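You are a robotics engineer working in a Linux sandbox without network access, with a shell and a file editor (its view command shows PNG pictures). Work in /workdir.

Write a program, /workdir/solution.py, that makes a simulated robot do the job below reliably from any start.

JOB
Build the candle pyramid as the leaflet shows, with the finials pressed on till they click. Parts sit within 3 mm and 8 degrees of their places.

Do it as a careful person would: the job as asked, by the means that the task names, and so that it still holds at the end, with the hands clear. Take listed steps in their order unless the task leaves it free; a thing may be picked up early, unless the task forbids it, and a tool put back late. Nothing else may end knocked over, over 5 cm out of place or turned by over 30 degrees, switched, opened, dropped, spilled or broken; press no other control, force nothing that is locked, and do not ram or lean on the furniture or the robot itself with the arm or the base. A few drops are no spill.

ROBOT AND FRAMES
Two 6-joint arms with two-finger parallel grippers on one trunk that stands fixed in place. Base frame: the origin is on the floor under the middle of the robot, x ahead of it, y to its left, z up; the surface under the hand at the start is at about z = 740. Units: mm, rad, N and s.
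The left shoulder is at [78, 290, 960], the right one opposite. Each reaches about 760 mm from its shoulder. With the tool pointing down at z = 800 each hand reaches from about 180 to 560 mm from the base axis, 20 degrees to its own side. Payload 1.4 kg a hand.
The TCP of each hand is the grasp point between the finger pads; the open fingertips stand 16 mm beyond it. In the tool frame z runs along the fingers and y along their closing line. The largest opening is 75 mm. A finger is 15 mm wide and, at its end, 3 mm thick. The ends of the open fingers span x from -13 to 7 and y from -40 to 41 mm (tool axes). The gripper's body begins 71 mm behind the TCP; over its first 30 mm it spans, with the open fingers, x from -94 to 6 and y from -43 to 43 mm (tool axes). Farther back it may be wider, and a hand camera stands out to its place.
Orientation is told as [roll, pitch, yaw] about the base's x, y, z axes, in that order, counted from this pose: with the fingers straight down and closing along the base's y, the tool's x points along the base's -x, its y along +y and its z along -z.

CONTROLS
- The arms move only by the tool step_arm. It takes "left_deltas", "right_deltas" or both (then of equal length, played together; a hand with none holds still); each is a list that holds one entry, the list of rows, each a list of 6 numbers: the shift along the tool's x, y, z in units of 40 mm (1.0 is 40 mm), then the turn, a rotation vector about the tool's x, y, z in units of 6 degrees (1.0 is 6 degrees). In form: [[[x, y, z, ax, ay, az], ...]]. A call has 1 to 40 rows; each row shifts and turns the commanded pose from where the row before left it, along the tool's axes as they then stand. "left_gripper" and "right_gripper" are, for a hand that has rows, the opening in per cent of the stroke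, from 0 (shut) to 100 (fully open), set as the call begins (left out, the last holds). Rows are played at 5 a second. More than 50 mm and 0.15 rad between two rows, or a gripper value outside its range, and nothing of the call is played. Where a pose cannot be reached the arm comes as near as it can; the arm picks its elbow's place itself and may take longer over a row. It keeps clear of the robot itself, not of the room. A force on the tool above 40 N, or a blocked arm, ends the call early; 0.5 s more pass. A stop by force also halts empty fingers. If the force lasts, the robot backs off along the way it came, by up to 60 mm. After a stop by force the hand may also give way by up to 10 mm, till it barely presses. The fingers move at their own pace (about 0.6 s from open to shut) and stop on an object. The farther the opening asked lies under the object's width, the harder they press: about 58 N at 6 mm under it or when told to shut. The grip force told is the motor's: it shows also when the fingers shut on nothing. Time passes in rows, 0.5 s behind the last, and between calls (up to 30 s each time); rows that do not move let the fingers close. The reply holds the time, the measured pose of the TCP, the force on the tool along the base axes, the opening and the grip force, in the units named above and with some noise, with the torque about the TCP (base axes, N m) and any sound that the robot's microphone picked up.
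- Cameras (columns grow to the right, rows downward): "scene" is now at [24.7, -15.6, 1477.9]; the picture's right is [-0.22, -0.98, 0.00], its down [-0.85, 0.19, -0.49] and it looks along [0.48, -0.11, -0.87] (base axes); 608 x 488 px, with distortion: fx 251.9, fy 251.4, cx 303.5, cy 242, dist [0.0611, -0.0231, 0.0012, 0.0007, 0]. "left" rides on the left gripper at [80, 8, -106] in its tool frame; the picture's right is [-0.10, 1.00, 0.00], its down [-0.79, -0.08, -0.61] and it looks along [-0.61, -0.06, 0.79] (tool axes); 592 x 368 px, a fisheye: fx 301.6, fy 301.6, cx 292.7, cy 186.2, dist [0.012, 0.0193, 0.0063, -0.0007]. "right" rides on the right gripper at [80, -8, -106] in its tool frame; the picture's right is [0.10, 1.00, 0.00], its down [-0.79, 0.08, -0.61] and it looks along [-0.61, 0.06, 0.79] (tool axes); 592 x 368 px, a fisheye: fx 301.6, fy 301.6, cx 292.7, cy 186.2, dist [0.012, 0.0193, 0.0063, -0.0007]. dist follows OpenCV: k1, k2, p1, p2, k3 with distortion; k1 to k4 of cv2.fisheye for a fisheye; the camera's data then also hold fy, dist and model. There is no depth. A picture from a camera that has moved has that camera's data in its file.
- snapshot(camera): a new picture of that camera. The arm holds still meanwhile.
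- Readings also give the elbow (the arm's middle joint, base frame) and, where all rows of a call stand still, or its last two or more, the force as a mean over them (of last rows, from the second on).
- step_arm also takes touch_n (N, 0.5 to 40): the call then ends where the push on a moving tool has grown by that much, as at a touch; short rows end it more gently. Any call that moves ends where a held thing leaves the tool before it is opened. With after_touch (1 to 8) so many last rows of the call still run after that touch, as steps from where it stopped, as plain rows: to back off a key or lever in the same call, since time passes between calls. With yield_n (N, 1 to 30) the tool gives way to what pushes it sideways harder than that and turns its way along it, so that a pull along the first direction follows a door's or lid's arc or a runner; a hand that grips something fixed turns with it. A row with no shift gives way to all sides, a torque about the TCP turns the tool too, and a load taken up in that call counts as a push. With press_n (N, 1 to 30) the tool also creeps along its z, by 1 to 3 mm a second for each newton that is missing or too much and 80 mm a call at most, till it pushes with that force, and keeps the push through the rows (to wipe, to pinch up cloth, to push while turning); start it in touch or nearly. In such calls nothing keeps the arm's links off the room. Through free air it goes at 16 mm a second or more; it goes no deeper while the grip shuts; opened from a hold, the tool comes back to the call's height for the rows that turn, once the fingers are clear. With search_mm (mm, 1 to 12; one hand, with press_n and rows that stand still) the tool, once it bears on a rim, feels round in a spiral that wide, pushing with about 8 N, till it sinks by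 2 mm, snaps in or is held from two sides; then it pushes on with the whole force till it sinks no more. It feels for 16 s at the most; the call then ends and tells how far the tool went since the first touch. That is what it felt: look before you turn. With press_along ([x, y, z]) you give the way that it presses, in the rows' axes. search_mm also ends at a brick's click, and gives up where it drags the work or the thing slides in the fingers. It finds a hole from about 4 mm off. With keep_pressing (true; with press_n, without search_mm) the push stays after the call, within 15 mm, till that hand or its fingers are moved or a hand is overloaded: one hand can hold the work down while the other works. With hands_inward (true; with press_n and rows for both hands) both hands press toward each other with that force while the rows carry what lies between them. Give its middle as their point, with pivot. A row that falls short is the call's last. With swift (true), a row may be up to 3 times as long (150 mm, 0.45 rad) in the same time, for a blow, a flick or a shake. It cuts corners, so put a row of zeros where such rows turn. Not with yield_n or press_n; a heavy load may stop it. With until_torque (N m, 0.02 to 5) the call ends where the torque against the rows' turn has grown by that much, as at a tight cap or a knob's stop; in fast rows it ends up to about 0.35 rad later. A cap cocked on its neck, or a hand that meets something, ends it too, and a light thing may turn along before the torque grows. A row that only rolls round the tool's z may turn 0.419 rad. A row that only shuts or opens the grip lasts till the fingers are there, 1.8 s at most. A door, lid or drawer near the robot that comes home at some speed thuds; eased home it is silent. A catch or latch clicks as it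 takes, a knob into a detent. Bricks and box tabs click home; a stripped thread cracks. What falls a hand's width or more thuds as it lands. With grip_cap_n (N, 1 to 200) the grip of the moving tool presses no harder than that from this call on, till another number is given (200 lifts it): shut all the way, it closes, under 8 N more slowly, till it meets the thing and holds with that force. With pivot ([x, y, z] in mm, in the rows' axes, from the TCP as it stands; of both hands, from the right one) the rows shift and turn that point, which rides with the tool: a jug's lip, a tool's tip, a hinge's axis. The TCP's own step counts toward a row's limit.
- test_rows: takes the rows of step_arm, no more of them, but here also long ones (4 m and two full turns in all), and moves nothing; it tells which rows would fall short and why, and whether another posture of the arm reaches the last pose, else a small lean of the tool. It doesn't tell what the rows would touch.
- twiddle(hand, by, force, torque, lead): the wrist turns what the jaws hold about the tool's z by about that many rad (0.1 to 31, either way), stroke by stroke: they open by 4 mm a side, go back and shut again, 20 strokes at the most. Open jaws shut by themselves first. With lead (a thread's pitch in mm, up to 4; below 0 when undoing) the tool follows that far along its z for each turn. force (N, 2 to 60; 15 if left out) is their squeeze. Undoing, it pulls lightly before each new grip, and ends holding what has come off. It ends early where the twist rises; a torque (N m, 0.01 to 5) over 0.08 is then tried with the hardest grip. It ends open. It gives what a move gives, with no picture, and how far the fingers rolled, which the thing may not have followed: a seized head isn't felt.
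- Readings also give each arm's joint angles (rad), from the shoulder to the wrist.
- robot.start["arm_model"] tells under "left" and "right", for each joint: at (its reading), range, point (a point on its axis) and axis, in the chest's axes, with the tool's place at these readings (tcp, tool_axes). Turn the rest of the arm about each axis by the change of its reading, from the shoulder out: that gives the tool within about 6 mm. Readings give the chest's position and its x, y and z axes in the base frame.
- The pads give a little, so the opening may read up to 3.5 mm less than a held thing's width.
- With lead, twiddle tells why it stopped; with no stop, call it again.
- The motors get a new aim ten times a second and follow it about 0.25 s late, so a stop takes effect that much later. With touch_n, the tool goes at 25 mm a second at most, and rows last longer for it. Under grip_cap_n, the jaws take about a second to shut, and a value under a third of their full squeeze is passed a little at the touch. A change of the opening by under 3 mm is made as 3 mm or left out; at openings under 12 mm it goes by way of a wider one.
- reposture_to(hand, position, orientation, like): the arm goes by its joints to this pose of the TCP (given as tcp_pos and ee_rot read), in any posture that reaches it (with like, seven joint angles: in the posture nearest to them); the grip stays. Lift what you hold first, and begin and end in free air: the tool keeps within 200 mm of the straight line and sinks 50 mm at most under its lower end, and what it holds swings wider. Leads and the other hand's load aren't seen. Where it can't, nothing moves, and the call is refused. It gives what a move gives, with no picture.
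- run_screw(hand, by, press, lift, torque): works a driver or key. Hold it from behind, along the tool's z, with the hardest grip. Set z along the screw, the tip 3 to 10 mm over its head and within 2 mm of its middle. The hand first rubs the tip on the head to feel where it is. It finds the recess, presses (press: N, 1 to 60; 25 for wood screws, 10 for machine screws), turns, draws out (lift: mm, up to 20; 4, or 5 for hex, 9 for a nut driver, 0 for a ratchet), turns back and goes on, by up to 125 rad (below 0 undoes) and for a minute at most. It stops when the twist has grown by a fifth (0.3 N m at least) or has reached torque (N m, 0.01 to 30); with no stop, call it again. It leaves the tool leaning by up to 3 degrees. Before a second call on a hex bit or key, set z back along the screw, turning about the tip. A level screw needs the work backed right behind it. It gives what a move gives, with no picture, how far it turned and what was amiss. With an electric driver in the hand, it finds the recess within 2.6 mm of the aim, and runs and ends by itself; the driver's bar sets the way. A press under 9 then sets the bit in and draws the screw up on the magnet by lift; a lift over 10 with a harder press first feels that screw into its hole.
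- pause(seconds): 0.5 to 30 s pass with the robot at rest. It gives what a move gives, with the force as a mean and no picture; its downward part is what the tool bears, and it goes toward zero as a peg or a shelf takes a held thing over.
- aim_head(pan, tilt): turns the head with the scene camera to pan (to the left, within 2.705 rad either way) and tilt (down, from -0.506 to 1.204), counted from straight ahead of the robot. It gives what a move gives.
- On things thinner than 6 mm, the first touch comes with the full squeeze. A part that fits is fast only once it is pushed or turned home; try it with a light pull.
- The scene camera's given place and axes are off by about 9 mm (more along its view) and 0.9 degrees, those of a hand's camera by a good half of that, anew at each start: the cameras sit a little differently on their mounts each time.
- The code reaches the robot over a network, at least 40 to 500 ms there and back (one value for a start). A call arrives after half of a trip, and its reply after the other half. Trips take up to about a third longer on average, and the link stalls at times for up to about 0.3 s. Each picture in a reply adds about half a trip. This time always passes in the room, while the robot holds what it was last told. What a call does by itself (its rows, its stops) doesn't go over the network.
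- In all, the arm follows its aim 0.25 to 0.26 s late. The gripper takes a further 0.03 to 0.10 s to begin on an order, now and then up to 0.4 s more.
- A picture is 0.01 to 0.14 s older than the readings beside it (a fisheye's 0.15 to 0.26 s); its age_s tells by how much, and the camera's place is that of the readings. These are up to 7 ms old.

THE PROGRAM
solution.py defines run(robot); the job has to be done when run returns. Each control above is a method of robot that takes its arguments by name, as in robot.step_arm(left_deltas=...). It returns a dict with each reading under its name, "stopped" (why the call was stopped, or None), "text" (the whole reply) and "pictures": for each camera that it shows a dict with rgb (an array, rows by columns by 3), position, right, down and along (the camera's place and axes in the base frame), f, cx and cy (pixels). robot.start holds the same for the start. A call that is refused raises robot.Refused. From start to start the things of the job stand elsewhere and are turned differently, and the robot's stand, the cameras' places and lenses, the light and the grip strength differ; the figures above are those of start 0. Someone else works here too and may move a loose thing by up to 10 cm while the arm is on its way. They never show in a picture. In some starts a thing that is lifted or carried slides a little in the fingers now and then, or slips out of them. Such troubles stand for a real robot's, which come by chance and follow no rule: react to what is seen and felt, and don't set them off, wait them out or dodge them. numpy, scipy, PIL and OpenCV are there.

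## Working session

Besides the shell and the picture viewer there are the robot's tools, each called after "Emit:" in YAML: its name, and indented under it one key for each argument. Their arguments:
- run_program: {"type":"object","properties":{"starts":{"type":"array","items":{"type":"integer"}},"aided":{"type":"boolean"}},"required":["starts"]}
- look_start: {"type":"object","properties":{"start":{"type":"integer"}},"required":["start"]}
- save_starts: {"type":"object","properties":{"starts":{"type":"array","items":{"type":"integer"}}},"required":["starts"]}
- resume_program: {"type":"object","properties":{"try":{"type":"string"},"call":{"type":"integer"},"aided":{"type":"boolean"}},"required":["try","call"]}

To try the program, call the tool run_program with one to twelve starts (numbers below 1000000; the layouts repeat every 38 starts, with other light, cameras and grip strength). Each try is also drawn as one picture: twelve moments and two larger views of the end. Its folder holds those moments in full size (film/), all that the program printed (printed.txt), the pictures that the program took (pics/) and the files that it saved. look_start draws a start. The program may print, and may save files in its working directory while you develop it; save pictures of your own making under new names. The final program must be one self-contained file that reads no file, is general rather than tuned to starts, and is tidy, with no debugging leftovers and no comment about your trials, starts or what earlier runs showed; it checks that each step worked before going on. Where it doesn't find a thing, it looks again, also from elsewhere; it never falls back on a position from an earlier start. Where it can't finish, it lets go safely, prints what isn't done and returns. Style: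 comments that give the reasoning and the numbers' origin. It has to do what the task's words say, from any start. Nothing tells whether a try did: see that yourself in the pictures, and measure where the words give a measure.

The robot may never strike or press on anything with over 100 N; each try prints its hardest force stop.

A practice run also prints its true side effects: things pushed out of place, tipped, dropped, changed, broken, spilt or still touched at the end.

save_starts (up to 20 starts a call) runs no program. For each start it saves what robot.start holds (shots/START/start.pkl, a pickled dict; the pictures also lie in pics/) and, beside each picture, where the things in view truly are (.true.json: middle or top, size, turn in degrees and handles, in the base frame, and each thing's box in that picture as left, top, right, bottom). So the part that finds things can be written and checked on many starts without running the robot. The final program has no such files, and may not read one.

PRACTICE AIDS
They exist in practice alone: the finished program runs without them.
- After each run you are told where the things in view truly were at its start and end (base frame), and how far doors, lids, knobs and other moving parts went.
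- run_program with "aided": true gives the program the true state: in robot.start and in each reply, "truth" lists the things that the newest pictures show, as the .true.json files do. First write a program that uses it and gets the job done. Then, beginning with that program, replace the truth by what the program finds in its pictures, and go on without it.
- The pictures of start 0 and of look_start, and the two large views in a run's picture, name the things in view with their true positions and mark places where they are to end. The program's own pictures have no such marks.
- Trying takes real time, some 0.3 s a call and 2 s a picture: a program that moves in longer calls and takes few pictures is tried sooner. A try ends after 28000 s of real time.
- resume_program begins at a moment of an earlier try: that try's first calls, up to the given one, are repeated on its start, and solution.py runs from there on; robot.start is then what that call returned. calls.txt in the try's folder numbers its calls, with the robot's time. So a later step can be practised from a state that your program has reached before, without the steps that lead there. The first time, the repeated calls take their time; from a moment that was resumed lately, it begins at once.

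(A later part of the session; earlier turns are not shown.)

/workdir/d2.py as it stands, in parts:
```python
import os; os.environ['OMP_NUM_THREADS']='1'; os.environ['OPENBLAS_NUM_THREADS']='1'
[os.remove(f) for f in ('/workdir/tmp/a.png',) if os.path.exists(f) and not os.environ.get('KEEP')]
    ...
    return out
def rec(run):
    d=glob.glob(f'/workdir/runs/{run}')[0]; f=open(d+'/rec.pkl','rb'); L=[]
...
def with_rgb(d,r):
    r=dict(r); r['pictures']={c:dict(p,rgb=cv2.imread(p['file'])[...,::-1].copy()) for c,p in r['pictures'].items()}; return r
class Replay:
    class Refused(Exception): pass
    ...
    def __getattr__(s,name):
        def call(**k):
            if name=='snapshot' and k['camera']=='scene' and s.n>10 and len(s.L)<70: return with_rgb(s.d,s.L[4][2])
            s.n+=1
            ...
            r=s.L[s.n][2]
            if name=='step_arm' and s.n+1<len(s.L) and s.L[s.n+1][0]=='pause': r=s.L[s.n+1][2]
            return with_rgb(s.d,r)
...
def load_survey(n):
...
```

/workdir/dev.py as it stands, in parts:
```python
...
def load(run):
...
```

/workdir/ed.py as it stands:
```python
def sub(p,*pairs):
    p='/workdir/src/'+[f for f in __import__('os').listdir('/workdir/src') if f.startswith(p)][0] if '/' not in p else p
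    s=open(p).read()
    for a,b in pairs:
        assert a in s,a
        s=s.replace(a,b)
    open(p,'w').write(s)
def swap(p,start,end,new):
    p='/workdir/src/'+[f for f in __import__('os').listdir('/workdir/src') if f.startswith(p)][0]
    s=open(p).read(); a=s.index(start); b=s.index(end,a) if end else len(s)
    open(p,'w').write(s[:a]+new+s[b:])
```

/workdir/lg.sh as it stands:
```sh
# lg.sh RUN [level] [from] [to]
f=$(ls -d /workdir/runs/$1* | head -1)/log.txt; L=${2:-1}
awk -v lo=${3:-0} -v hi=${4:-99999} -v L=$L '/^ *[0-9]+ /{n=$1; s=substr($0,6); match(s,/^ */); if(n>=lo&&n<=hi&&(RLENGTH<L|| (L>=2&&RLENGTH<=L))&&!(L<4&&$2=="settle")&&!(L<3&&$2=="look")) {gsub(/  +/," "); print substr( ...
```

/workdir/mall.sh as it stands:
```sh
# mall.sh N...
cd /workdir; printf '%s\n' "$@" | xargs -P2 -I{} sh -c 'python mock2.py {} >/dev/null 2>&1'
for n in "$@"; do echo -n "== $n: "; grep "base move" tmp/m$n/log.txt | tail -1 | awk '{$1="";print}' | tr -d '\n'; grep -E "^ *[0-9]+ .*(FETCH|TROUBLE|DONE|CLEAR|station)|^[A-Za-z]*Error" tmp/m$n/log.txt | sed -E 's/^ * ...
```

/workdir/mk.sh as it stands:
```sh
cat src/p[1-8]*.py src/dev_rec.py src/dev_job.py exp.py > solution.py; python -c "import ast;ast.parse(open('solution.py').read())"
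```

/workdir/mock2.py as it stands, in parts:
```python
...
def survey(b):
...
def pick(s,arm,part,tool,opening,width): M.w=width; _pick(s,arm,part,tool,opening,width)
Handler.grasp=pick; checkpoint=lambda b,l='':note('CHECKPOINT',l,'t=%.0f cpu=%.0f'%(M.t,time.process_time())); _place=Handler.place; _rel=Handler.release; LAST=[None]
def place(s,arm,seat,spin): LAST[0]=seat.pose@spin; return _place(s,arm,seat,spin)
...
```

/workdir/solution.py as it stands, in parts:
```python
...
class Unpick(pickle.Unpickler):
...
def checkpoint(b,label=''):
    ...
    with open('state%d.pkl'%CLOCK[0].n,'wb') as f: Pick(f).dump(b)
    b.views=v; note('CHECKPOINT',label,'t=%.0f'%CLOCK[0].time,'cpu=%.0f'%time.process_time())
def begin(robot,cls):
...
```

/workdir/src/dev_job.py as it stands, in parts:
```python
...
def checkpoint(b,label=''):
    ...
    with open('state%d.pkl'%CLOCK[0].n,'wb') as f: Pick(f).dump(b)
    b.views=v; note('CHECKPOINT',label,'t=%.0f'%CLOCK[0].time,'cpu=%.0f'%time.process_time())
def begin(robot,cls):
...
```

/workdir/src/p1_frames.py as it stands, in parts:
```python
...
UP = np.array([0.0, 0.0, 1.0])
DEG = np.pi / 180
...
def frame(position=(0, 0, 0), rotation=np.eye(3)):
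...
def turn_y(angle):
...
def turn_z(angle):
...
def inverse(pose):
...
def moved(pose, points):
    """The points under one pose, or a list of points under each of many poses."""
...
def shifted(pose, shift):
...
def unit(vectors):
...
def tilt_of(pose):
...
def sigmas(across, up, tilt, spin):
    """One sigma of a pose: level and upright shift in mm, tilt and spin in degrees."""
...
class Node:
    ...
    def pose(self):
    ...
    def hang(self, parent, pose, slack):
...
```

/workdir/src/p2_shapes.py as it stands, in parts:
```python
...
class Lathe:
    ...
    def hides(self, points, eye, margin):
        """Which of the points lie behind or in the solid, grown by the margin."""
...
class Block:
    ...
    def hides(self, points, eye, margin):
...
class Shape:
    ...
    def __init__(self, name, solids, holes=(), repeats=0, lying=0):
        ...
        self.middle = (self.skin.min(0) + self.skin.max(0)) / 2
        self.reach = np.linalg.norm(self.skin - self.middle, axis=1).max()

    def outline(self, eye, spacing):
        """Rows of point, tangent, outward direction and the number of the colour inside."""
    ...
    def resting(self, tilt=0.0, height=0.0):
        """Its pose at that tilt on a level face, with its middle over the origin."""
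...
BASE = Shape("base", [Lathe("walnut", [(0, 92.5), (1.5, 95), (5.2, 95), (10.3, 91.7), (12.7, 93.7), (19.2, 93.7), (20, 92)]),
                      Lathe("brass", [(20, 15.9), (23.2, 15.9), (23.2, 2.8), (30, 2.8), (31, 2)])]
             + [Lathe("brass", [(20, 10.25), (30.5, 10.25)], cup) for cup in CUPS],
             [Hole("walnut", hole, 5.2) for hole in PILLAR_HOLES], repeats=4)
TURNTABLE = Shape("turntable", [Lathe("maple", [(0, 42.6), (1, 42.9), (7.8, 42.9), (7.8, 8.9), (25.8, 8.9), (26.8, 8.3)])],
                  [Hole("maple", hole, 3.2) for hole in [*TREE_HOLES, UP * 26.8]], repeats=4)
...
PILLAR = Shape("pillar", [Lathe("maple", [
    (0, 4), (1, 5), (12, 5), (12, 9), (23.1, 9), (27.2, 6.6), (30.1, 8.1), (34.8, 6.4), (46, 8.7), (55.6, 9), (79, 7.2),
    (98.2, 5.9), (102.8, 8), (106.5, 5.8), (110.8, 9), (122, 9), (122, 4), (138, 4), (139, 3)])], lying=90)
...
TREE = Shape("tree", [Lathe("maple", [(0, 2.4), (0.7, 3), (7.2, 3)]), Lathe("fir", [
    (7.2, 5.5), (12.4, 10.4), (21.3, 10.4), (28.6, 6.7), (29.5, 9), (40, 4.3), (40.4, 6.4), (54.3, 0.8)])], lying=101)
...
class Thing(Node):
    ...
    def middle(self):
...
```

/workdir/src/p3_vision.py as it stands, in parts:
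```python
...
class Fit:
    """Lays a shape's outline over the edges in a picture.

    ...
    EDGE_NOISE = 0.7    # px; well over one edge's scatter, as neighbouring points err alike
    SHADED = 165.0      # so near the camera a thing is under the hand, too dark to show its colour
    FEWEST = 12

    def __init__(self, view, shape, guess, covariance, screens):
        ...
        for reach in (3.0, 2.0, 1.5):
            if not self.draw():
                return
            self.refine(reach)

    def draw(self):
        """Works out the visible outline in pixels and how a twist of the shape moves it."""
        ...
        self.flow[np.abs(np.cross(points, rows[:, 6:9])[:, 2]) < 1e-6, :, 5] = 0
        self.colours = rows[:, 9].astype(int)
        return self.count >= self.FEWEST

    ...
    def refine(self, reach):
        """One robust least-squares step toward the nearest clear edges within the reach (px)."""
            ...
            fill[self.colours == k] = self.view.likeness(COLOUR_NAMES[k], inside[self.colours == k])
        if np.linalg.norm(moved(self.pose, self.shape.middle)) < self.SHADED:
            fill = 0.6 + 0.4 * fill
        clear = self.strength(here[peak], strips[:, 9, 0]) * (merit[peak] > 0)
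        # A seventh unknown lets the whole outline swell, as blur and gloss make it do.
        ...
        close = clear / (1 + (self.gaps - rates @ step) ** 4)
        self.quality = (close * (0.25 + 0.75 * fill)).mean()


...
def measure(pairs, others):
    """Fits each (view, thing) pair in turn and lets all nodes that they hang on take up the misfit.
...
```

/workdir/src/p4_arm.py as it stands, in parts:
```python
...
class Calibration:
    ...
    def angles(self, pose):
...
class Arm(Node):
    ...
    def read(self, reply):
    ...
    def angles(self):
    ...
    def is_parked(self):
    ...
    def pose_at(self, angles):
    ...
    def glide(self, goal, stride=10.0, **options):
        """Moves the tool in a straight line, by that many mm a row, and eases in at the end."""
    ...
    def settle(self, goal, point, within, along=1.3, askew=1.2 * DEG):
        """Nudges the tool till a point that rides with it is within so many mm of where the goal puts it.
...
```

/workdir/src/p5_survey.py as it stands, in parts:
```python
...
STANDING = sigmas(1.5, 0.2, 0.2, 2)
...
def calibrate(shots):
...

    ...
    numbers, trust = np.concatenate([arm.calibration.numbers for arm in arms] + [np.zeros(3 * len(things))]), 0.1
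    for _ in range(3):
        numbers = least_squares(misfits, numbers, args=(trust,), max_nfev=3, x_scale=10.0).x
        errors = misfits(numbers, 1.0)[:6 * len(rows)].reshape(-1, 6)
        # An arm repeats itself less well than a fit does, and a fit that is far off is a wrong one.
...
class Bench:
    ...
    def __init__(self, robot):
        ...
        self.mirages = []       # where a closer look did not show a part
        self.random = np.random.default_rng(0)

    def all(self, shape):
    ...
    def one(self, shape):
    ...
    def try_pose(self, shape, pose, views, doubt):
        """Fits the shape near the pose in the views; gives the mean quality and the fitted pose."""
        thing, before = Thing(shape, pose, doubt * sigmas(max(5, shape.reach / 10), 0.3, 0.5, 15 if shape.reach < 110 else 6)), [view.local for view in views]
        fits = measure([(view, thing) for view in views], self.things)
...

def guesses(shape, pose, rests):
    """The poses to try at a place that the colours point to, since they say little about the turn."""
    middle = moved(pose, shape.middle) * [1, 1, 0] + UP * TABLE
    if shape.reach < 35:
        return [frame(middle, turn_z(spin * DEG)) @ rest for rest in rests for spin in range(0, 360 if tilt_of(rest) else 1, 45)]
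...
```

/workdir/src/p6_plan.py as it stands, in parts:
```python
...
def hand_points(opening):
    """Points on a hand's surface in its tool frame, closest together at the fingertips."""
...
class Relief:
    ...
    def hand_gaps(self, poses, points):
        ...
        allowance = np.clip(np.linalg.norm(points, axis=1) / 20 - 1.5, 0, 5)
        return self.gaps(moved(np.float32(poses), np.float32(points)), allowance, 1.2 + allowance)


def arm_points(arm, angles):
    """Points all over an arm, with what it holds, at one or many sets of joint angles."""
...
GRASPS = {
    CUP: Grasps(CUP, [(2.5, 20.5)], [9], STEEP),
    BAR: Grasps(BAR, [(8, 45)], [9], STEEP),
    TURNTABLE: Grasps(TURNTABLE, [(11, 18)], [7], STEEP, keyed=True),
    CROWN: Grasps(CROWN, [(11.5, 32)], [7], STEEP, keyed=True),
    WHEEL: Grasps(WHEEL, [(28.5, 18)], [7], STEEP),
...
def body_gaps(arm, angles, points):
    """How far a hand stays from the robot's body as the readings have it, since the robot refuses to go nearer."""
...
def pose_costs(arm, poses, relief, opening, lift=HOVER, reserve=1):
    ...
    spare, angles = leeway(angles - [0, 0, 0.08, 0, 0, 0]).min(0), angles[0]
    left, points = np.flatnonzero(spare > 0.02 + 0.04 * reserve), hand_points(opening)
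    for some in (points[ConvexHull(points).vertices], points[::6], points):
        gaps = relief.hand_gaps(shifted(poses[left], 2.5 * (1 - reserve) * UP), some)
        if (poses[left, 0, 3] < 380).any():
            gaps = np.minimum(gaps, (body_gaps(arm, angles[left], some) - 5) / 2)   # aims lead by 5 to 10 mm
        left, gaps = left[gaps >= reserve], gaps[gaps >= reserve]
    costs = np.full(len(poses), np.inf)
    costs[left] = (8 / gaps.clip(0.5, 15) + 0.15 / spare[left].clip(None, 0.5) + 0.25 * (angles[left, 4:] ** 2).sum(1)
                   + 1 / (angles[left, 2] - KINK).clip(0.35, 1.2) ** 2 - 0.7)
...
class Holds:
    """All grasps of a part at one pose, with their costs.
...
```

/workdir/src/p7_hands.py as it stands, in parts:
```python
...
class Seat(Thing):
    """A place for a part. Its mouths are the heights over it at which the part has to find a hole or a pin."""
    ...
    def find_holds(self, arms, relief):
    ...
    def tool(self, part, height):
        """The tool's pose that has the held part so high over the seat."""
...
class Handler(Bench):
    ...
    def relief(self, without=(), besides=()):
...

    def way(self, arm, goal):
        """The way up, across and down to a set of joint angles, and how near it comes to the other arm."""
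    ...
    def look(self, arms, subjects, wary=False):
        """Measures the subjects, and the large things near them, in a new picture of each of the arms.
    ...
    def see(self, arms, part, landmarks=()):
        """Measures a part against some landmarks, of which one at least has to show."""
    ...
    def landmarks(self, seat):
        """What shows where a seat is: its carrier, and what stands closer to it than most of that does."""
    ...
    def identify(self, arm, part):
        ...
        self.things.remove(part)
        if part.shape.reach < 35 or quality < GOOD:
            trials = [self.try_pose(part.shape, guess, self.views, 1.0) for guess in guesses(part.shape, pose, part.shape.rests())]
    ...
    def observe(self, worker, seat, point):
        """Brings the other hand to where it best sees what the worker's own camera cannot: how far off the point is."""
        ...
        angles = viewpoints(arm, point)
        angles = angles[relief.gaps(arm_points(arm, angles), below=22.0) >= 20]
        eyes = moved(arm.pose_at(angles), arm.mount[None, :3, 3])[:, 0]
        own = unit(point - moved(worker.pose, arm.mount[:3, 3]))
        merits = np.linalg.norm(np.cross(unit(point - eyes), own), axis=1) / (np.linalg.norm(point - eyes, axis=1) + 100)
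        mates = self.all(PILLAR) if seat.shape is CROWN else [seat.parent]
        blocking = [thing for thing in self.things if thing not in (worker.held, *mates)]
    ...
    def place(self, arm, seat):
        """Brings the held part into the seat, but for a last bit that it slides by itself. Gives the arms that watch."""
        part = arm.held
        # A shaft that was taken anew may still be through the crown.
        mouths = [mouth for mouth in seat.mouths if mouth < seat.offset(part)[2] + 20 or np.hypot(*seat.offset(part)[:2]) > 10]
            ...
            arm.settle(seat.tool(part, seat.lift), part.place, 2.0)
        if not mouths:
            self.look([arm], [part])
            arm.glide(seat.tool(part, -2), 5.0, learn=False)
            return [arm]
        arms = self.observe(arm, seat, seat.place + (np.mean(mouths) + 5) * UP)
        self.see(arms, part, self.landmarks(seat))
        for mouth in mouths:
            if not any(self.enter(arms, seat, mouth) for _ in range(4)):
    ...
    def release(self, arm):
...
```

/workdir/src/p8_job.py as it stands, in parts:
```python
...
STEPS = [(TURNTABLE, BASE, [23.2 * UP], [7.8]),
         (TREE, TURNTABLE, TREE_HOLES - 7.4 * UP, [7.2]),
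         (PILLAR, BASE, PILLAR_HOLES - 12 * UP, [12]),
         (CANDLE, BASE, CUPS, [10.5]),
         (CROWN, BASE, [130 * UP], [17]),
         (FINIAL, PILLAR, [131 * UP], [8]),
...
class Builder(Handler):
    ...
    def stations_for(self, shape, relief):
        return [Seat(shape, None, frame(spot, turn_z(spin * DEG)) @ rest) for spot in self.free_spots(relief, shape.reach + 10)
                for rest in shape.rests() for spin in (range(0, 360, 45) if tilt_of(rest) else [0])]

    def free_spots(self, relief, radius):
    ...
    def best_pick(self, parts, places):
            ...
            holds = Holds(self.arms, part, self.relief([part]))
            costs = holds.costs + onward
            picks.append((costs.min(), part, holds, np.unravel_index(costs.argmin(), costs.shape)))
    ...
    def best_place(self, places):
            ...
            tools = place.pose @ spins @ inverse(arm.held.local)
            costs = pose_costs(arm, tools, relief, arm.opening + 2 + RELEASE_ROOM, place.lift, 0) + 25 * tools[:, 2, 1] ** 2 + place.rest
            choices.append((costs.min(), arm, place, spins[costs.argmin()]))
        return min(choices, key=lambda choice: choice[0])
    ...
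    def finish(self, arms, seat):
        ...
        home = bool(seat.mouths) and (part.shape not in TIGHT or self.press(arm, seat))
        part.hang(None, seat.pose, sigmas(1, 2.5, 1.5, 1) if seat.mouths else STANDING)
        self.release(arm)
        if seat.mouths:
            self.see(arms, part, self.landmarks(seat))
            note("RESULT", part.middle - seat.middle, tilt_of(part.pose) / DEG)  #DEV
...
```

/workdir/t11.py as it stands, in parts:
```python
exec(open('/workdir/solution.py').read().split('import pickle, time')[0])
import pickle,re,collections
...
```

View /workdir/tmp/a.png

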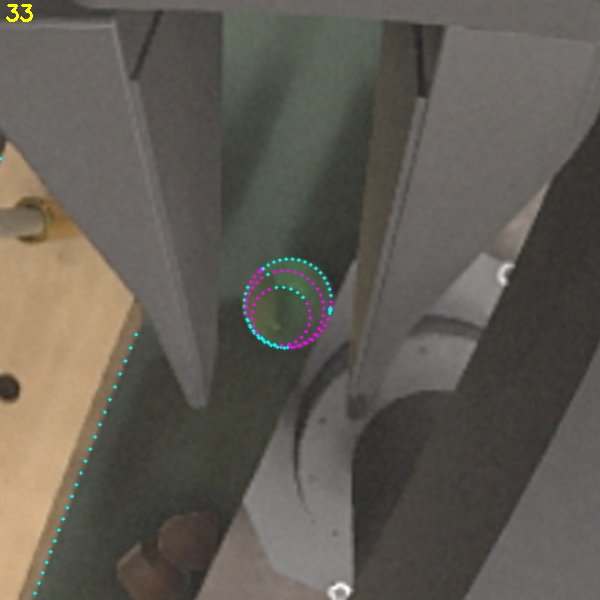

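```bash
cd /workdir && cat > tmp/e9.py <<'EOF'
import sys; sys.path.insert(0,'/workdir')
from ed import *
sub('p3',('''            if not self.draw():
                return
            self.refine(reach)
''','''            if self.draw():
                self.refine(reach)
        self.contrast = self.tints = None
'''),
('''        self.colours = rows[:, 9].astype(int)
''','''        self.colours, self.worth = rows[:, 9].astype(int), np.ones(self.count)
        if self.shape.is_small:
            # Where a part stands out only against itself, as a tree's tiers do, no clear edge can be expected.
            eye, beside = inverse(pose)[:3, 3], points + unit(rows[:, 6:9])
            self.worth -= 0.8 * self.shape.hides(2 * beside - eye, eye, 0)
'''),
("self.quality = (close * (0.25 + 0.75 * fill)).mean()","self.quality = np.average(close * (0.25 + 0.75 * fill), weights=self.worth)"))
sub('p2',('''        self.reach = np.linalg.norm(self.skin - self.middle, axis=1).max()
''','''        self.reach = np.linalg.norm(self.skin - self.middle, axis=1).max()
        self.is_small = self.reach < 35
'''))
sub('p5',("shape.reach < 35","shape.is_small"),
('''        self.random = np''','''        self.mishaps = []       # the poses of the hands when there was trouble
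        self.random = np'''))
sub('p6',('''        return self.gaps(moved(np.float32(poses), np.float32(points)), allowance, 1.2 + allowance)
''','''        return self.gaps(moved(np.float32(poses), np.float32(points)), allowance, 1.2 + allowance)
'''),
('''        gaps = relief.hand_gaps(shifted(poses[left], 2.5 * (1 - reserve) * UP), some)
        if (poses[left, 0, 3] < 380).any():
            gaps = np.minimum(gaps, (body_gaps(arm, angles[left], some) - 5) / 2)   # aims lead by 5 to 10 mm
        left, gaps = left[gaps >= reserve], gaps[gaps >= reserve]
''','''        for batch in np.array_split(left, len(left) * len(some) // 200000 + 1):
            gaps[batch] = relief.hand_gaps(shifted(poses[batch], 2.5 * (1 - reserve) * UP), some)
            if (poses[batch, 0, 3] < 380).any():    # aims lead by 5 to 10 mm
                gaps[batch] = np.minimum(gaps[batch], (body_gaps(arm, angles[batch], some) - 5) / 2)
        left = left[gaps[left] >= reserve]
'''),
("    left, points = np.flatnonzero(spare > 0.02 + 0.04 * reserve), hand_points(opening)","    left, gaps, points = np.flatnonzero(spare > 0.02 + 0.04 * reserve), np.zeros(len(poses)), hand_points(opening)"),
("(8 / gaps.clip(0.5, 15)","(8 / gaps[left].clip(0.5, 15)"))
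sub('p7',("part.shape.reach < 35","part.shape.is_small"),
('''    def way(self''','''    def unease(self, tools):
        """A cost for tool poses within some 30 degrees of one that had trouble, so that a new try differs."""
        return sum(4 * (np.linalg.norm((tools - pose)[..., 3], axis=-1) < 70)
                   * np.exp(-((tools - pose)[..., :3] ** 2).sum((-1, -2)) / 0.6) for pose in self.mishaps)

    def way(self'''),
('''        mates = self.all(PILLAR)''','''        merits /= 1 + self.unease(arm.pose_at(angles)) / 4
        mates = self.all(PILLAR)'''),
('''        angles = angles[relief.gaps(arm_points(arm, angles), below=22.0) >= 20]
''','''        angles = np.vstack([some[relief.gaps(arm_points(arm, some), below=22.0) >= 20] for some in np.array_split(angles, 8)])
'''))
sub('p8',("costs = holds.costs + onward","costs = holds.costs + onward + self.unease(holds.tools)"),
("+ 25 * tools[:, 2, 1] ** 2 + place.rest","+ 25 * tools[:, 2, 1] ** 2\n            costs += place.rest + self.unease(tools)"),
('''        for _ in range(3):
            try:
                self.back_off''','''        self.mishaps += [arm.pose for arm in self.arms if not arm.is_parked()]
        for _ in range(3):
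            try:
                self.back_off'''))
sub('dev_job',("'cpu=%.0f'%time.process_time())","'cpu=%.0f'%time.process_time(),'mem=%d'%(__import__('resource').getrusage(0).ru_maxrss/1024))"))
sub('/workdir/mock2.py',("'t=%.0f cpu=%.0f'%(M.t,time.process_time())","'t=%.0f cpu=%.0f mem=%d'%(M.t,time.process_time(),__import__('resource').getrusage(0).ru_maxrss/1024)"))
EOF
python tmp/e9.py && bash mk.sh && cat > rs.py <<'EOF'
"""replays a run's survey. usage: rs.py RUN"""
exec(open('/workdir/d2.py').read())
import resource
print('mem',resource.getrusage(0).ru_maxrss//1024)
note=lambda *a: print(*a) if a[0].strip()=='find' and a[1] in('tree','finial') else None
b=Builder(Replay(sys.argv[1])); b.survey(); print('mem',resource.getrusage(0).ru_maxrss//1024,'cpu',time.process_time())
EOF
(python rs.py 033_start3 2>&1 | tail -8) & bash mall.sh 18; wait
```

```text
mem 107
  find tree 0.77/0.66@[299, 10, 767] 0.72/0.64@[303, -97, 767] 0.69/0.59@[378, -214, 767] 0.58/0.44@[190, -191, 767]
  find finial 0.84/0.80@[562, 9, 748] 0.83/0.78@[305, -42, 748] 0.86/0.68@[324, -186, 748] 0.56/0.46@[189, -113, 748] 0.43/0.42@[239, 485, 748]
mem 239 cpu 24.750803807
== 18: tu1 tr1 tr2 tr7 tr5 pi1 pi1 pi1 pi1 ca3 ca2 ca1 ca1 cr1 fi4 fi5 fi9 fi11 fa1 va1 DONE cpu=67 mem=269
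```

```bash
cd /workdir && cat > rp.py <<'EOF'
"""Replays recorded replies from a checkpoint. usage: rp.py RUN STATE STOP [script]; log in tmp/rp"""
import os; os.environ['OMP_NUM_THREADS']='1'; os.environ['OPENBLAS_NUM_THREADS']='1'
import sys,pickle,glob,shutil
RUN,ST,STOP=sys.argv[1],int(sys.argv[2]),int(sys.argv[3]); shutil.rmtree('/workdir/runs/rp',ignore_errors=True); os.makedirs('/workdir/runs/rp'); os.chdir('/workdir/runs/rp')
exec(compile(open('/workdir/solution.py').read(),'/workdir/solution.py','exec'))
src=open('/workdir/d2.py').read(); exec(src[src.index('def rec('):src.index('class Replay')])
class End(BaseException): pass
class Rep:
    class Refused(Exception): pass
    def __init__(s): s.d,s.L=rec(RUN); s.n=ST; s.start=with_rgb(s.d,s.L[0][2]); s.time=0
    def __getattr__(s,name):
        if name.startswith('__'): raise AttributeError(name)
        def call(**k):
            if name=='snapshot':
                while not(s.L[s.n+1][0]==name and s.L[s.n+1][1]==k):
                    s.n+=1
                    if s.L[s.n][0]=='step_arm': note('   SKIP'); [a.read(s.L[s.n][2]) for a in b.arms if a.name+'_deltas' in s.L[s.n][1]]
            elif s.L[s.n+1][0]!=name: note('   EXTRA'); return dict(s.last,text='',stopped=None)
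            s.n+=1
            if s.n>STOP: raise End
            r=s.L[s.n][2]; s.truth=r.get('truth') or s.__dict__.get('truth')
            if name!='snapshot': s.last=r
            return with_rgb(s.d,r)
        return call
CLOCK[0]=R=Rep()
if ST:
    b=Unpick(open(f'{R.d}/state{ST}.pkl','rb')).load()
    for k,v in Builder(R).__dict__.items(): b.__dict__.setdefault(k,v)
else: b=Builder(R)
checkpoint=lambda b,l='':note('CHECKPOINT',l)
def go(f=None):
    try: (f or b.build)()
    except End: pass
if len(sys.argv)>4: exec(open('/workdir/'+sys.argv[4]).read())
else: go()
EOF
python rp.py 033_start3 209 213; bash lg.sh rp 3
```

```text
 209 FETCH tree for [406.8 -44.82 764.87] cost 11.36
 209 pick [ 190.35 -190.31 767.18] tilt 0 right 6.29 [-0.25 0.66 -0.71]
 213 look 1 lo97 ba74 tr45 arm [-1.3 -0.4 2.2]
```

```bash
cd /workdir && cat > tmp/s1.py <<'EOF'
_r=Fit.refine
import inspect
def tr(fr,ev,arg):
    if fr.f_code.co_name!='refine': return
    def loc(fr,ev,arg):
        if ev=='return' and fr.f_locals['self'].shape is TREE and fr.f_locals['reach']==1.5 and not N:
            L=fr.f_locals; s=L['self']; o=s.worth>.5; N.append(1)
            print(o.sum(),len(o),'clear',L['clear'][o].mean(),'close',L['close'][o].mean(),'fill',L['fill'][o].mean(),'tint',np.percentile(L['inside'][o,:3]-s.view.bench,[20,50,80],axis=0).round(2).tolist(),L['inside'][o,3].mean(), np.linalg.norm(s.pose[:3,3]), 'inner',L['close'][~o].mean())
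        return loc
    return loc
N=[]; sys.settrace(tr); go()
EOF
python rp.py 033_start3 209 213 tmp/s1.py
```

```text
76 112 clear 0.811796 close 0.7185631322837884 fill 0.5336390537650961 tint [[-0.05, -0.24, -0.66], [-0.02, -0.17, -0.55], [0.02, -0.07, -0.49]] 0.665379 219.86900382620286 inner 0.2921181075625551
```

```bash
cd /workdir && cat > tmp/e10.py <<'EOF'
import sys; sys.path.insert(0,'/workdir')
from ed import *
sub('p3',('''        if np.linalg.norm(moved(self.pose, self.shape.middle)) < self.SHADED:
            fill = 0.6 + 0.4 * fill
''','''        under_hand = np.linalg.norm(moved(self.pose, self.shape.middle)) < self.SHADED
        fill += (1 - fill) * (inside[:, 3] - 0.2 + under_hand).clip(0, 0.6)    # deep shade shows little of a colour
'''),("is under the hand, too dark to show its colour","is in the hand's shade"))
EOF
python tmp/e10.py; bash mk.sh; python rp.py 033_start3 209 213; bash lg.sh rp 3; python rs.py 033_start3 | cut -c1-250; cat > tmp/t13.py <<'EOF'
exec(open('/workdir/d2.py').read())
ims=[cv2.imread(f'/workdir/tmp/m{n}/map.png') for n in (13,16)]
cv2.imwrite('/workdir/tmp/a.png',cv2.resize(np.hstack(ims),None,fx=.7,fy=.7,interpolation=cv2.INTER_AREA))
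for n in (13,16):
    b=load_survey(n)
    for t in b.all(TREE):
        H=Holds(b.arms,t,b.relief([t])); G=GRASPS[TREE]; c=H.least.min(0).ravel(); ok=np.isfinite(c)
        lean=np.round(np.arctan2(G.poses[:,0,2],-G.poses[:,2,2])/DEG)
        print(n,t.middle.round(),t.pose[:3,2].round(2),'%.1f'%c.min(),np.unique(lean[ok]).astype(int) if tilt_of(t.pose)>1 else '')
EOF
python tmp/t13.py; grep -h "FETCH tree" tmp/m13/log.txt tmp/m16/log.txt
```

```text
 209 FETCH tree for [406.8 -44.82 764.87] cost 11.36
 209 pick [ 190.35 -190.31 767.18] tilt 0 right 6.29 [-0.25 0.66 -0.71]
 213 look 1 lo97 ba74 tr56 arm [-1.3 -0.4 2.2]
mem 107
  find tree 0.77/0.66@[299, 10, 767] 0.72/0.64@[303, -97, 767] 0.69/0.59@[378, -214, 767] 0.64/0.44@[190, -191, 767]
  find finial 0.84/0.80@[562, 9, 748] 0.83/0.78@[305, -42, 748] 0.86/0.68@[324, -186, 748] 0.58/0.46@[189, -113, 748] 0.36/0.43@[251, 331, 748]
mem 239 cpu 24.402166776
13 [304. -24. 767.] [-0.   -0.01  1.  ] 1.2 
13 [299.  84. 749.] [-0.98 -0.07 -0.19] 2.5 [-105  -90  -75  -60   70   80   90  100  110  120  130]
13 [418.  20. 767.] [-0.  0.  1.] 0.9 
13 [ 589. -191.  767.] [-0.   -0.01  1.  ] 0.9 
16 [ 249. -169.  767.] [-0. -0.  1.] 1.5 
16 [ 260. -340.  749.] [-0.3  -0.93 -0.19] 7.2 [-90  80  90 100 110 120 130]
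16 [ 370. -241.  767.] [ 0. -0.  1.] 1.0 
16 [279.  10. 749.] [-0.47 -0.86 -0.19] 6.7 [ 90 100 110]
  34 FETCH tree for [592.61 108.21 763.84] cost 2.91
  63 FETCH tree for [590.51  65.83 763.84] cost 3.69
  88 FETCH tree for [550.23 110.31 763.84] cost 6.31
 108 FETCH tree for [548.13  67.93 763.84] cost inf
  33 FETCH tree for [ 521.14 -108.77  763.79] cost 3.05
  57 FETCH tree for [514.4  -66.88 763.79] cost 4.73
  78 FETCH tree for [ 479.25 -115.51  763.79] cost inf
```

View /workdir/tmp/a.png

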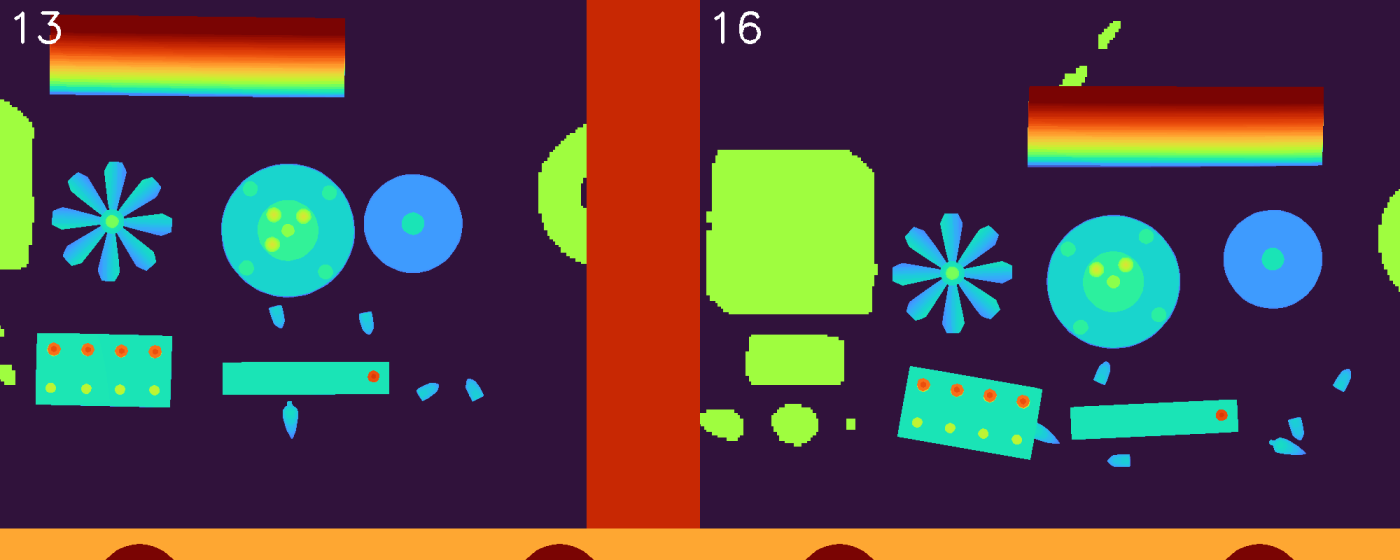

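```bash
cd /workdir && cat synth.py; cat > tmp/t13.py <<'EOF'
exec(open('/workdir/d2.py').read())
for n in range(38):
    T={}
    for f in glob.glob(f'/workdir/shots/{n}/pics/*.true.json')+glob.glob(f'/workdir/shots/{n}/*.true.json'):
        d=json.load(open(f)); d=d if isinstance(d,list) else d.get('things')
        for t in d:
            if 'tree' in t['name']: T[tuple(t['centre'])]=t
    L=[(t['centre'],t['tilt']) for t in T.values() if t['tilt']>5]
    if L or len(T)!=4: print(n,len(T),L)
EOF
python tmp/t13.py
```

```text
from d2 import *
import mock
SV=[0,1,2,3,5,7,11,13,16,18,22,25,28,31,35]
def layout(s,seed=0):
    rng=np.random.default_rng(s+100*seed); b=load_survey(SV[rng.integers(15)]); th={}
    for c in ['scene','left','right']:
        for t in json.load(open(f'/workdir/shots/{s}/pics/000_{c}.true.json'))['things']: th[(t['name'],tuple(t['centre']))]=t
    b.things=[]; spots=[]
    for (n,c),t in th.items():
        k=KIND[n.split()[-1]]; c=np.array(c)-[4,0,0]
        if k is TREE: spots.append(np.array([c[0],c[1],TABLE])); continue
        b.things.append(Thing(k,frame([c[0],c[1],TABLE+{CANDLE:4,PILLAR:13,SHAFT:4}.get(k,0)],turn_z(t['yaw']*DEG)),STANDING))
    p=b.all(PILLAR); R=p[0].pose[:3,:3]@turn_z(90*DEG); c=np.mean([x.place for x in p],0)-27*R[:,0]; b.things.append(Thing(WIDE_RACK,frame([*c[:2],TABLE],R),STANDING))
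    for p in b.all(SHAFT): R=p.pose[:3,:3]@turn_z(90*DEG); c=p.place+94.5*R[:,1]; b.things+=[Thing(LONG_RACK,frame([*c[:2],TABLE],R),STANDING),Thing(SLEEVE,frame([*p.place[:2],TABLE]),STANDING)]
    bx=b.one(BASE).place; b.things.append(Thing(LEAFLET,frame([max(bx[0]+175,max(x[0] for x in spots)+45),bx[1],TABLE]),STANDING)); b.clutter=b.clutter*0
    return b,spots,rng
def test(s):
    b,spots,rng=layout(s); r=b.relief(); out=[]
    for p in spots:
        for k,rest in((TREE,0),(FINIAL,1),(FINIAL,1),(FINIAL,1)):
            a=rng.uniform(0,6.28); t=Thing(k,frame(p,turn_z(a))@k.rests()[rest],FIXED)
            if rest and r.gaps(moved(t.pose,k.skin),below=-1.)<0: continue
            out.append((s,k.name,p[:2].round(),round(a/DEG),PICK(b,t,r)))
    return out
PICK=lambda b,t,r:Holds(b.arms,t,r).costs.min()
if __name__=='__main__':
    from multiprocessing import Pool
    t0=time.time(); O=sum(Pool(2).map(test,range(38)),[])
    for k in('tree','finial'):
        c=np.array([o[-1] for o in O if o[1]==k]); print(k,len(c),'inf',np.isinf(c).sum(),'>12',(c>12).sum(),'t=%.0f'%(time.time()-t0))
        print('  ','; '.join('%d %d,%d%s'%(o[0],*o[2],'/%d'%o[3]*(k=='finial')) for o in O if o[1]==k and np.isinf(o[-1])))
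2 4 [([480.0, -52.0, 749.0], 101)]
13 4 [([298.0, 81.0, 749.0], 100)]
15 4 [([429.0, 63.0, 749.0], 101)]
16 4 [([288.0, -2.0, 755.0], 66), ([272.0, -339.0, 749.0], 100)]
28 4 [([363.0, 34.0, 749.0], 101), ([427.0, 33.0, 749.0], 101)]
29 4 [([378.0, 101.0, 749.0], 101)]
```

```bash
cd /workdir && cat > tmp/t14.py <<'EOF'
import sys; sys.path.insert(0,'/workdir')
from synth import *
G=GRASPS[TREE]; lean=np.round(np.arctan2(G.poses[:,0,2],-G.poses[:,2,2])/DEG)
def test(s):
    b,spots,rng=layout(s); base=b.one(BASE); b.things=[t for t in b.things if t.shape is not TURNTABLE]+pyramid_on(base,STEPS[:1])[1:]
    st=b.stations_for(TREE,b.relief())[:9]; r=b.relief(); lying=np.min([x.find_holds(b.arms,r).least for x in st if tilt_of(x.pose)],0)
    seats=seats_on(b.things,STEPS[1]); out=[]
    for k in range(3):
        r=b.relief(); c=[x.find_holds(b.arms,r).least+lying for x in seats]; m=[x.min() for x in c]; i=np.argmin(m); g=np.unravel_index(c[i].argmin(),c[i].shape)[1]
        out.append('%d:%.0f(%d,%d)'%(np.isfinite(m).sum(),m[i],lean[g],G.widths[g])); b.things.append(seats.pop(i))
    return '%d '%s+' '.join(out)
if __name__=='__main__':
    from multiprocessing import Pool
    print(' | '.join(Pool(2).map(test,[2,13,15,16,28,29,0,1,3,4,5,6])))
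EOF
time python tmp/t14.py
```

```text
2 0:inf(-150,21) 0:inf(-150,21) 0:inf(-150,21) | 13 0:inf(-150,21) 0:inf(-150,21) 0:inf(-150,21) | 15 0:inf(-150,21) 0:inf(-150,21) 0:inf(-150,21) | 16 0:inf(-150,21) 0:inf(-150,21) 0:inf(-150,21) | 28 0:inf(-150,21) 0:inf(-150,21) 0:inf(-150,21) | 29 0:inf(-150,21) 0:inf(-150,21) 0:inf(-150,21) | 0 0:inf(-150,21) 0:inf(-150,21) 0:inf(-150,21) | 1 0:inf(-150,21) 0:inf(-150,21) 0:inf(-150,21) | 3 0:inf(-150,21) 0:inf(-150,21) 0:inf(-150,21) | 4 0:inf(-150,21) 0:inf(-150,21) 0:inf(-150,21) | 5 0:inf(-150,21) 0:inf(-150,21) 0:inf(-150,21) | 6 0:inf(-150,21) 0:inf(-150,21) 0:inf(-150,21)
real	0m11.158s
user	0m19.206s
sys	0m0.469s
```

```bash
cd /workdir && cat > tmp/t15.py <<'EOF'
import sys; sys.path.insert(0,'/workdir')
from synth import *
G=GRASPS[TREE]; lean=np.round(np.arctan2(G.poses[:,0,2],-G.poses[:,2,2])/DEG).astype(int)
def show(l,c):
    ok=np.isfinite(c.min(0).ravel()); print(l,{int(w):np.unique(lean[ok&(G.widths==w)]).tolist() for w in np.unique(G.widths)})
show('all',np.zeros((1,len(lean))))
for s in (13,):
    b,spots,rng=layout(s); base=b.one(BASE); b.things=[t for t in b.things if t.shape is not TURNTABLE]+pyramid_on(base,STEPS[:1])[1:]
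    st=b.stations_for(TREE,b.relief()); r=b.relief()
    show('lying',np.min([x.find_holds(b.arms,r).least for x in st if tilt_of(x.pose)],0))
    show('up',np.min([x.find_holds(b.arms,r).least for x in st if not tilt_of(x.pose)],0))
    show('seat',np.min([x.find_holds(b.arms,r).least for x in seats_on(b.things,STEPS[1])],0))
b=load_survey(28); print([(t.middle.round(),t.pose[:3,2].round(1)) for t in b.all(TREE)])
EOF
python tmp/t15.py | sed 's/, / /g'
```

```text
all {13: [-105 -90 -75 -60 -45 -30 -20 -15 -10 -5 0 5 10 15 20 25 30 35 40 45 50 55 60 65 70 80 90 100 110 120 130 140 150] 18: [-150 -135 -105 -90 -75 -60 -45 -30 -20 -15 -10 -5 0 5 10 15 20 25 30 35 40 45 50 55 60 65 70 80 90 100 110 120 130 140 150] 21: [-150 -135 -120 -105 -90 -75 -60 -45 -30 -20 -15 -10 -5 0 5 10 15 20 25 30 35 40 45 50 55 60 65 70 80 90 100 110 120 130 140 150]}
lying {13: [90 100] 18: [-105 -90 70 80 90 100 110 120] 21: [-135 -120 -105 -90 -75 -60 65 70 80 90 100 110 120 130 140 150]}
up {13: [-45 -30 -20 -15 -10 -5 0 5 10 15 20 25 30 35 40 45 50 55 60] 18: [-45 -30 -20 -15 -10 -5 0 5 10 15 20 25 30 35 40 45 50 55] 21: [-30 -20 -15 -10 -5 0 5 10 15 20 25 30 35 40 45 50]}
seat {13: [-60 -45 -30 -20 -15 -10 20 25 30 35 40 45 50 55 60 65 70] 18: [-60 -45 -30 -20 -15 -10 20 25 30 35 40 45 50 55 60 65] 21: [-45 -30 -20 -15 -10 20 25 30 35 40 45 50 55 60]}
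[(array([265.  -6. 767.]) array([ 0. -0.  1.])) (array([358.  33. 749.]) array([ 0.9  0.3 -0.2])) (array([421.  31. 749.]) array([ 0.   1.  -0.2])) (array([252. 109. 767.]) array([-0. -0.  1.]))]
```

```bash
cd /workdir && cat > tmp/e11.py <<'EOF'
import sys; sys.path.insert(0,'/workdir')
from ed import *
swap('p5','        thing, before = Thing(shape, pose, doubt','def guesses','''        leaning = 0.2 < tilt_of(pose) < 1.4     # that leaves more freedom, so it has to fit better
        slack = sigmas(max(5, shape.reach / 10), 3 if leaning else 0.3, 10 if leaning else 0.5, 15 if shape.reach < 110 else 6)
        thing, before = Thing(shape, pose, doubt * slack), [view.local for view in views]
        fits = measure([(view, thing) for view in views], self.things)
        for view, local in zip(views, before):
            view.local = local
        return np.mean([fit.quality for fit in fits]) - 0.08 * leaning, thing.pose


''')
sub('p5',('''    if shape.is_small:
        return [''','''    if shape.is_small:
        rests = rests + [shape.resting(60 * DEG, rests[0][2, 3])] * (shape is TREE)     # it may have toppled against a rack
        return ['''))
sub('p7',('''        if not mouths:
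            self.look([arm], [part])
            arm.glide(seat.tool(part, -2), 5.0, learn=False)
            return [arm]
        arms = self.observe(arm, seat, seat.place + (np.mean(mouths) + 5) * UP)
        self.see(arms, part, self.landmarks(seat))
''','''        if seat.parent:
            arms = self.observe(arm, seat, seat.place + (np.mean(mouths or 10) + 5) * UP)
            self.see(arms, part, self.landmarks(seat))
        else:
            self.look(arms, [part])
        if not mouths:
            arm.settle(seat.tool(part, seat.lift), part.place, 1.0)
            arm.glide(seat.tool(part, -2), 5.0, learn=False)
'''),("        part = arm.held\n        # A shaft","        part, arms = arm.held, [arm]\n        # A shaft"))
sub('p8',('''        return [Seat(shape, None, frame(spot, turn_z(spin * DEG)) @ rest) for spot in self.free_spots(relief, shape.reach + 10)
                for rest in shape.rests() for spin in (range(0, 360, 45) if tilt_of(rest) else [0])]
''','''        turns = turn_z(np.arange(0, 360, 45) * DEG)
        stations = [Seat(shape, None, frame(spot, spin) @ rest) for spot in self.free_spots(relief, shape.reach + 10)
                    for rest in shape.rests() for spin in (turns if tilt_of(rest) else turns[:1])]
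        if shape is TREE:
            # A hand that has taken a lying tree meets the bench before the tree is upright. But a
            # candle cup takes the tree's foot at a slant, and there it can be taken anew.
            stations += [Seat(TREE, self.one(BASE), frame(cup + 10 * UP, spin @ turn_y(20 * DEG)) @ frame(-5 * UP))
                         for cup in CUPS for spin in turns]
        return stations
'''),
('''        part.hang(None, seat.pose, sigmas(1, 2.5, 1.5, 1) if seat.mouths else STANDING)
        self.release(arm)
        if seat.mouths:
''','''        part.hang(None, seat.pose, sigmas(1, 2.5, 1.5, 1) if seat.mouths else sigmas(2.5, 2, 10, 1) if seat.parent else STANDING)
        self.release(arm)
        if seat.parent:
'''))
EOF
python tmp/e11.py; bash mk.sh; bash mall.sh 13 16 28 2; grep -h "deliver station" tmp/m{13,16,28,2}/log.txt | head -8
```

```text
== 13:  base move base [-28.28 -28.28 0. ] 28.00 3.39 4.18tu2 tr2 tr3 tr6 tr13 S tr2 pi2 pi1 pi1 pi1 ca3 ca5 ca1 ca2 cr3 fi4 fi4 fi7 fi18 S fi4 fa1 va2 DONE cpu=107 mem=314
== 16:  base move base [-20. 0. 0.] -28.00 2.27 4.15tu1 tr3 tr4 tr22 S tr2 tr26 S tr11 S tr2 pi1 pi1 pi1 pi1 ca3 ca2 ca1 ca1 cr1 fi4 fi5 fi8 fi15 S fi4 fa1 va2 DONE cpu=120 mem=345
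== 28:  base move base [-28.28 -28.28 0. ] 28.00 2.25 4.16tu1 tr2 tr6 tr14 S tr2 tr25 S tr10 S tr2 pi1 pi1 pi1 pi1 ca3 ca2 ca1 ca1 cr1 fi3 fi5 fi5 fi9 fa1 va2 DONE cpu=117 mem=314
== 2:  base move base [0. 0. 0.] -42.00 53.76 4.35tu2 tr2 tr3 tr2 tr23 S tr3 pi2 pi1 pi2 pi2 ca5 ca5 ca1 ca1 cr2 fi4 fi3 fi5 fiinf TROUBLE no part for this step can be got at RuntimeError: stop cpu=64 mem=314
 116   deliver station [516.82  39.41 791.03] 1.05 [ 0.48  0.73 -0.49]
 454   deliver station [ 456.   -156.    748.43] 1.35 [-0.05  0.33 -0.94]
  87   deliver station [436.38 -38.26 790.83] 1.04 [ 0.36  0.79 -0.49]
 123   deliver station [380.   500.   749.28] 1.09 [ 0.05 -0.01 -1.  ]
 137   deliver station [ 456.07 -160.53  790.59] 0.85 [ 0.62 -0.45 -0.64]
 440   deliver station [ 432.   -356.    748.43] 1.17 [ 0.45  0.45 -0.77]
  84   deliver station [ 435.93 -128.75  791.6 ] 1.49 [ 0.19 -0.86 -0.48]
 120   deliver station [ 424.   -300.    749.28] 1.16 [ 0.56  0.52 -0.65]
```

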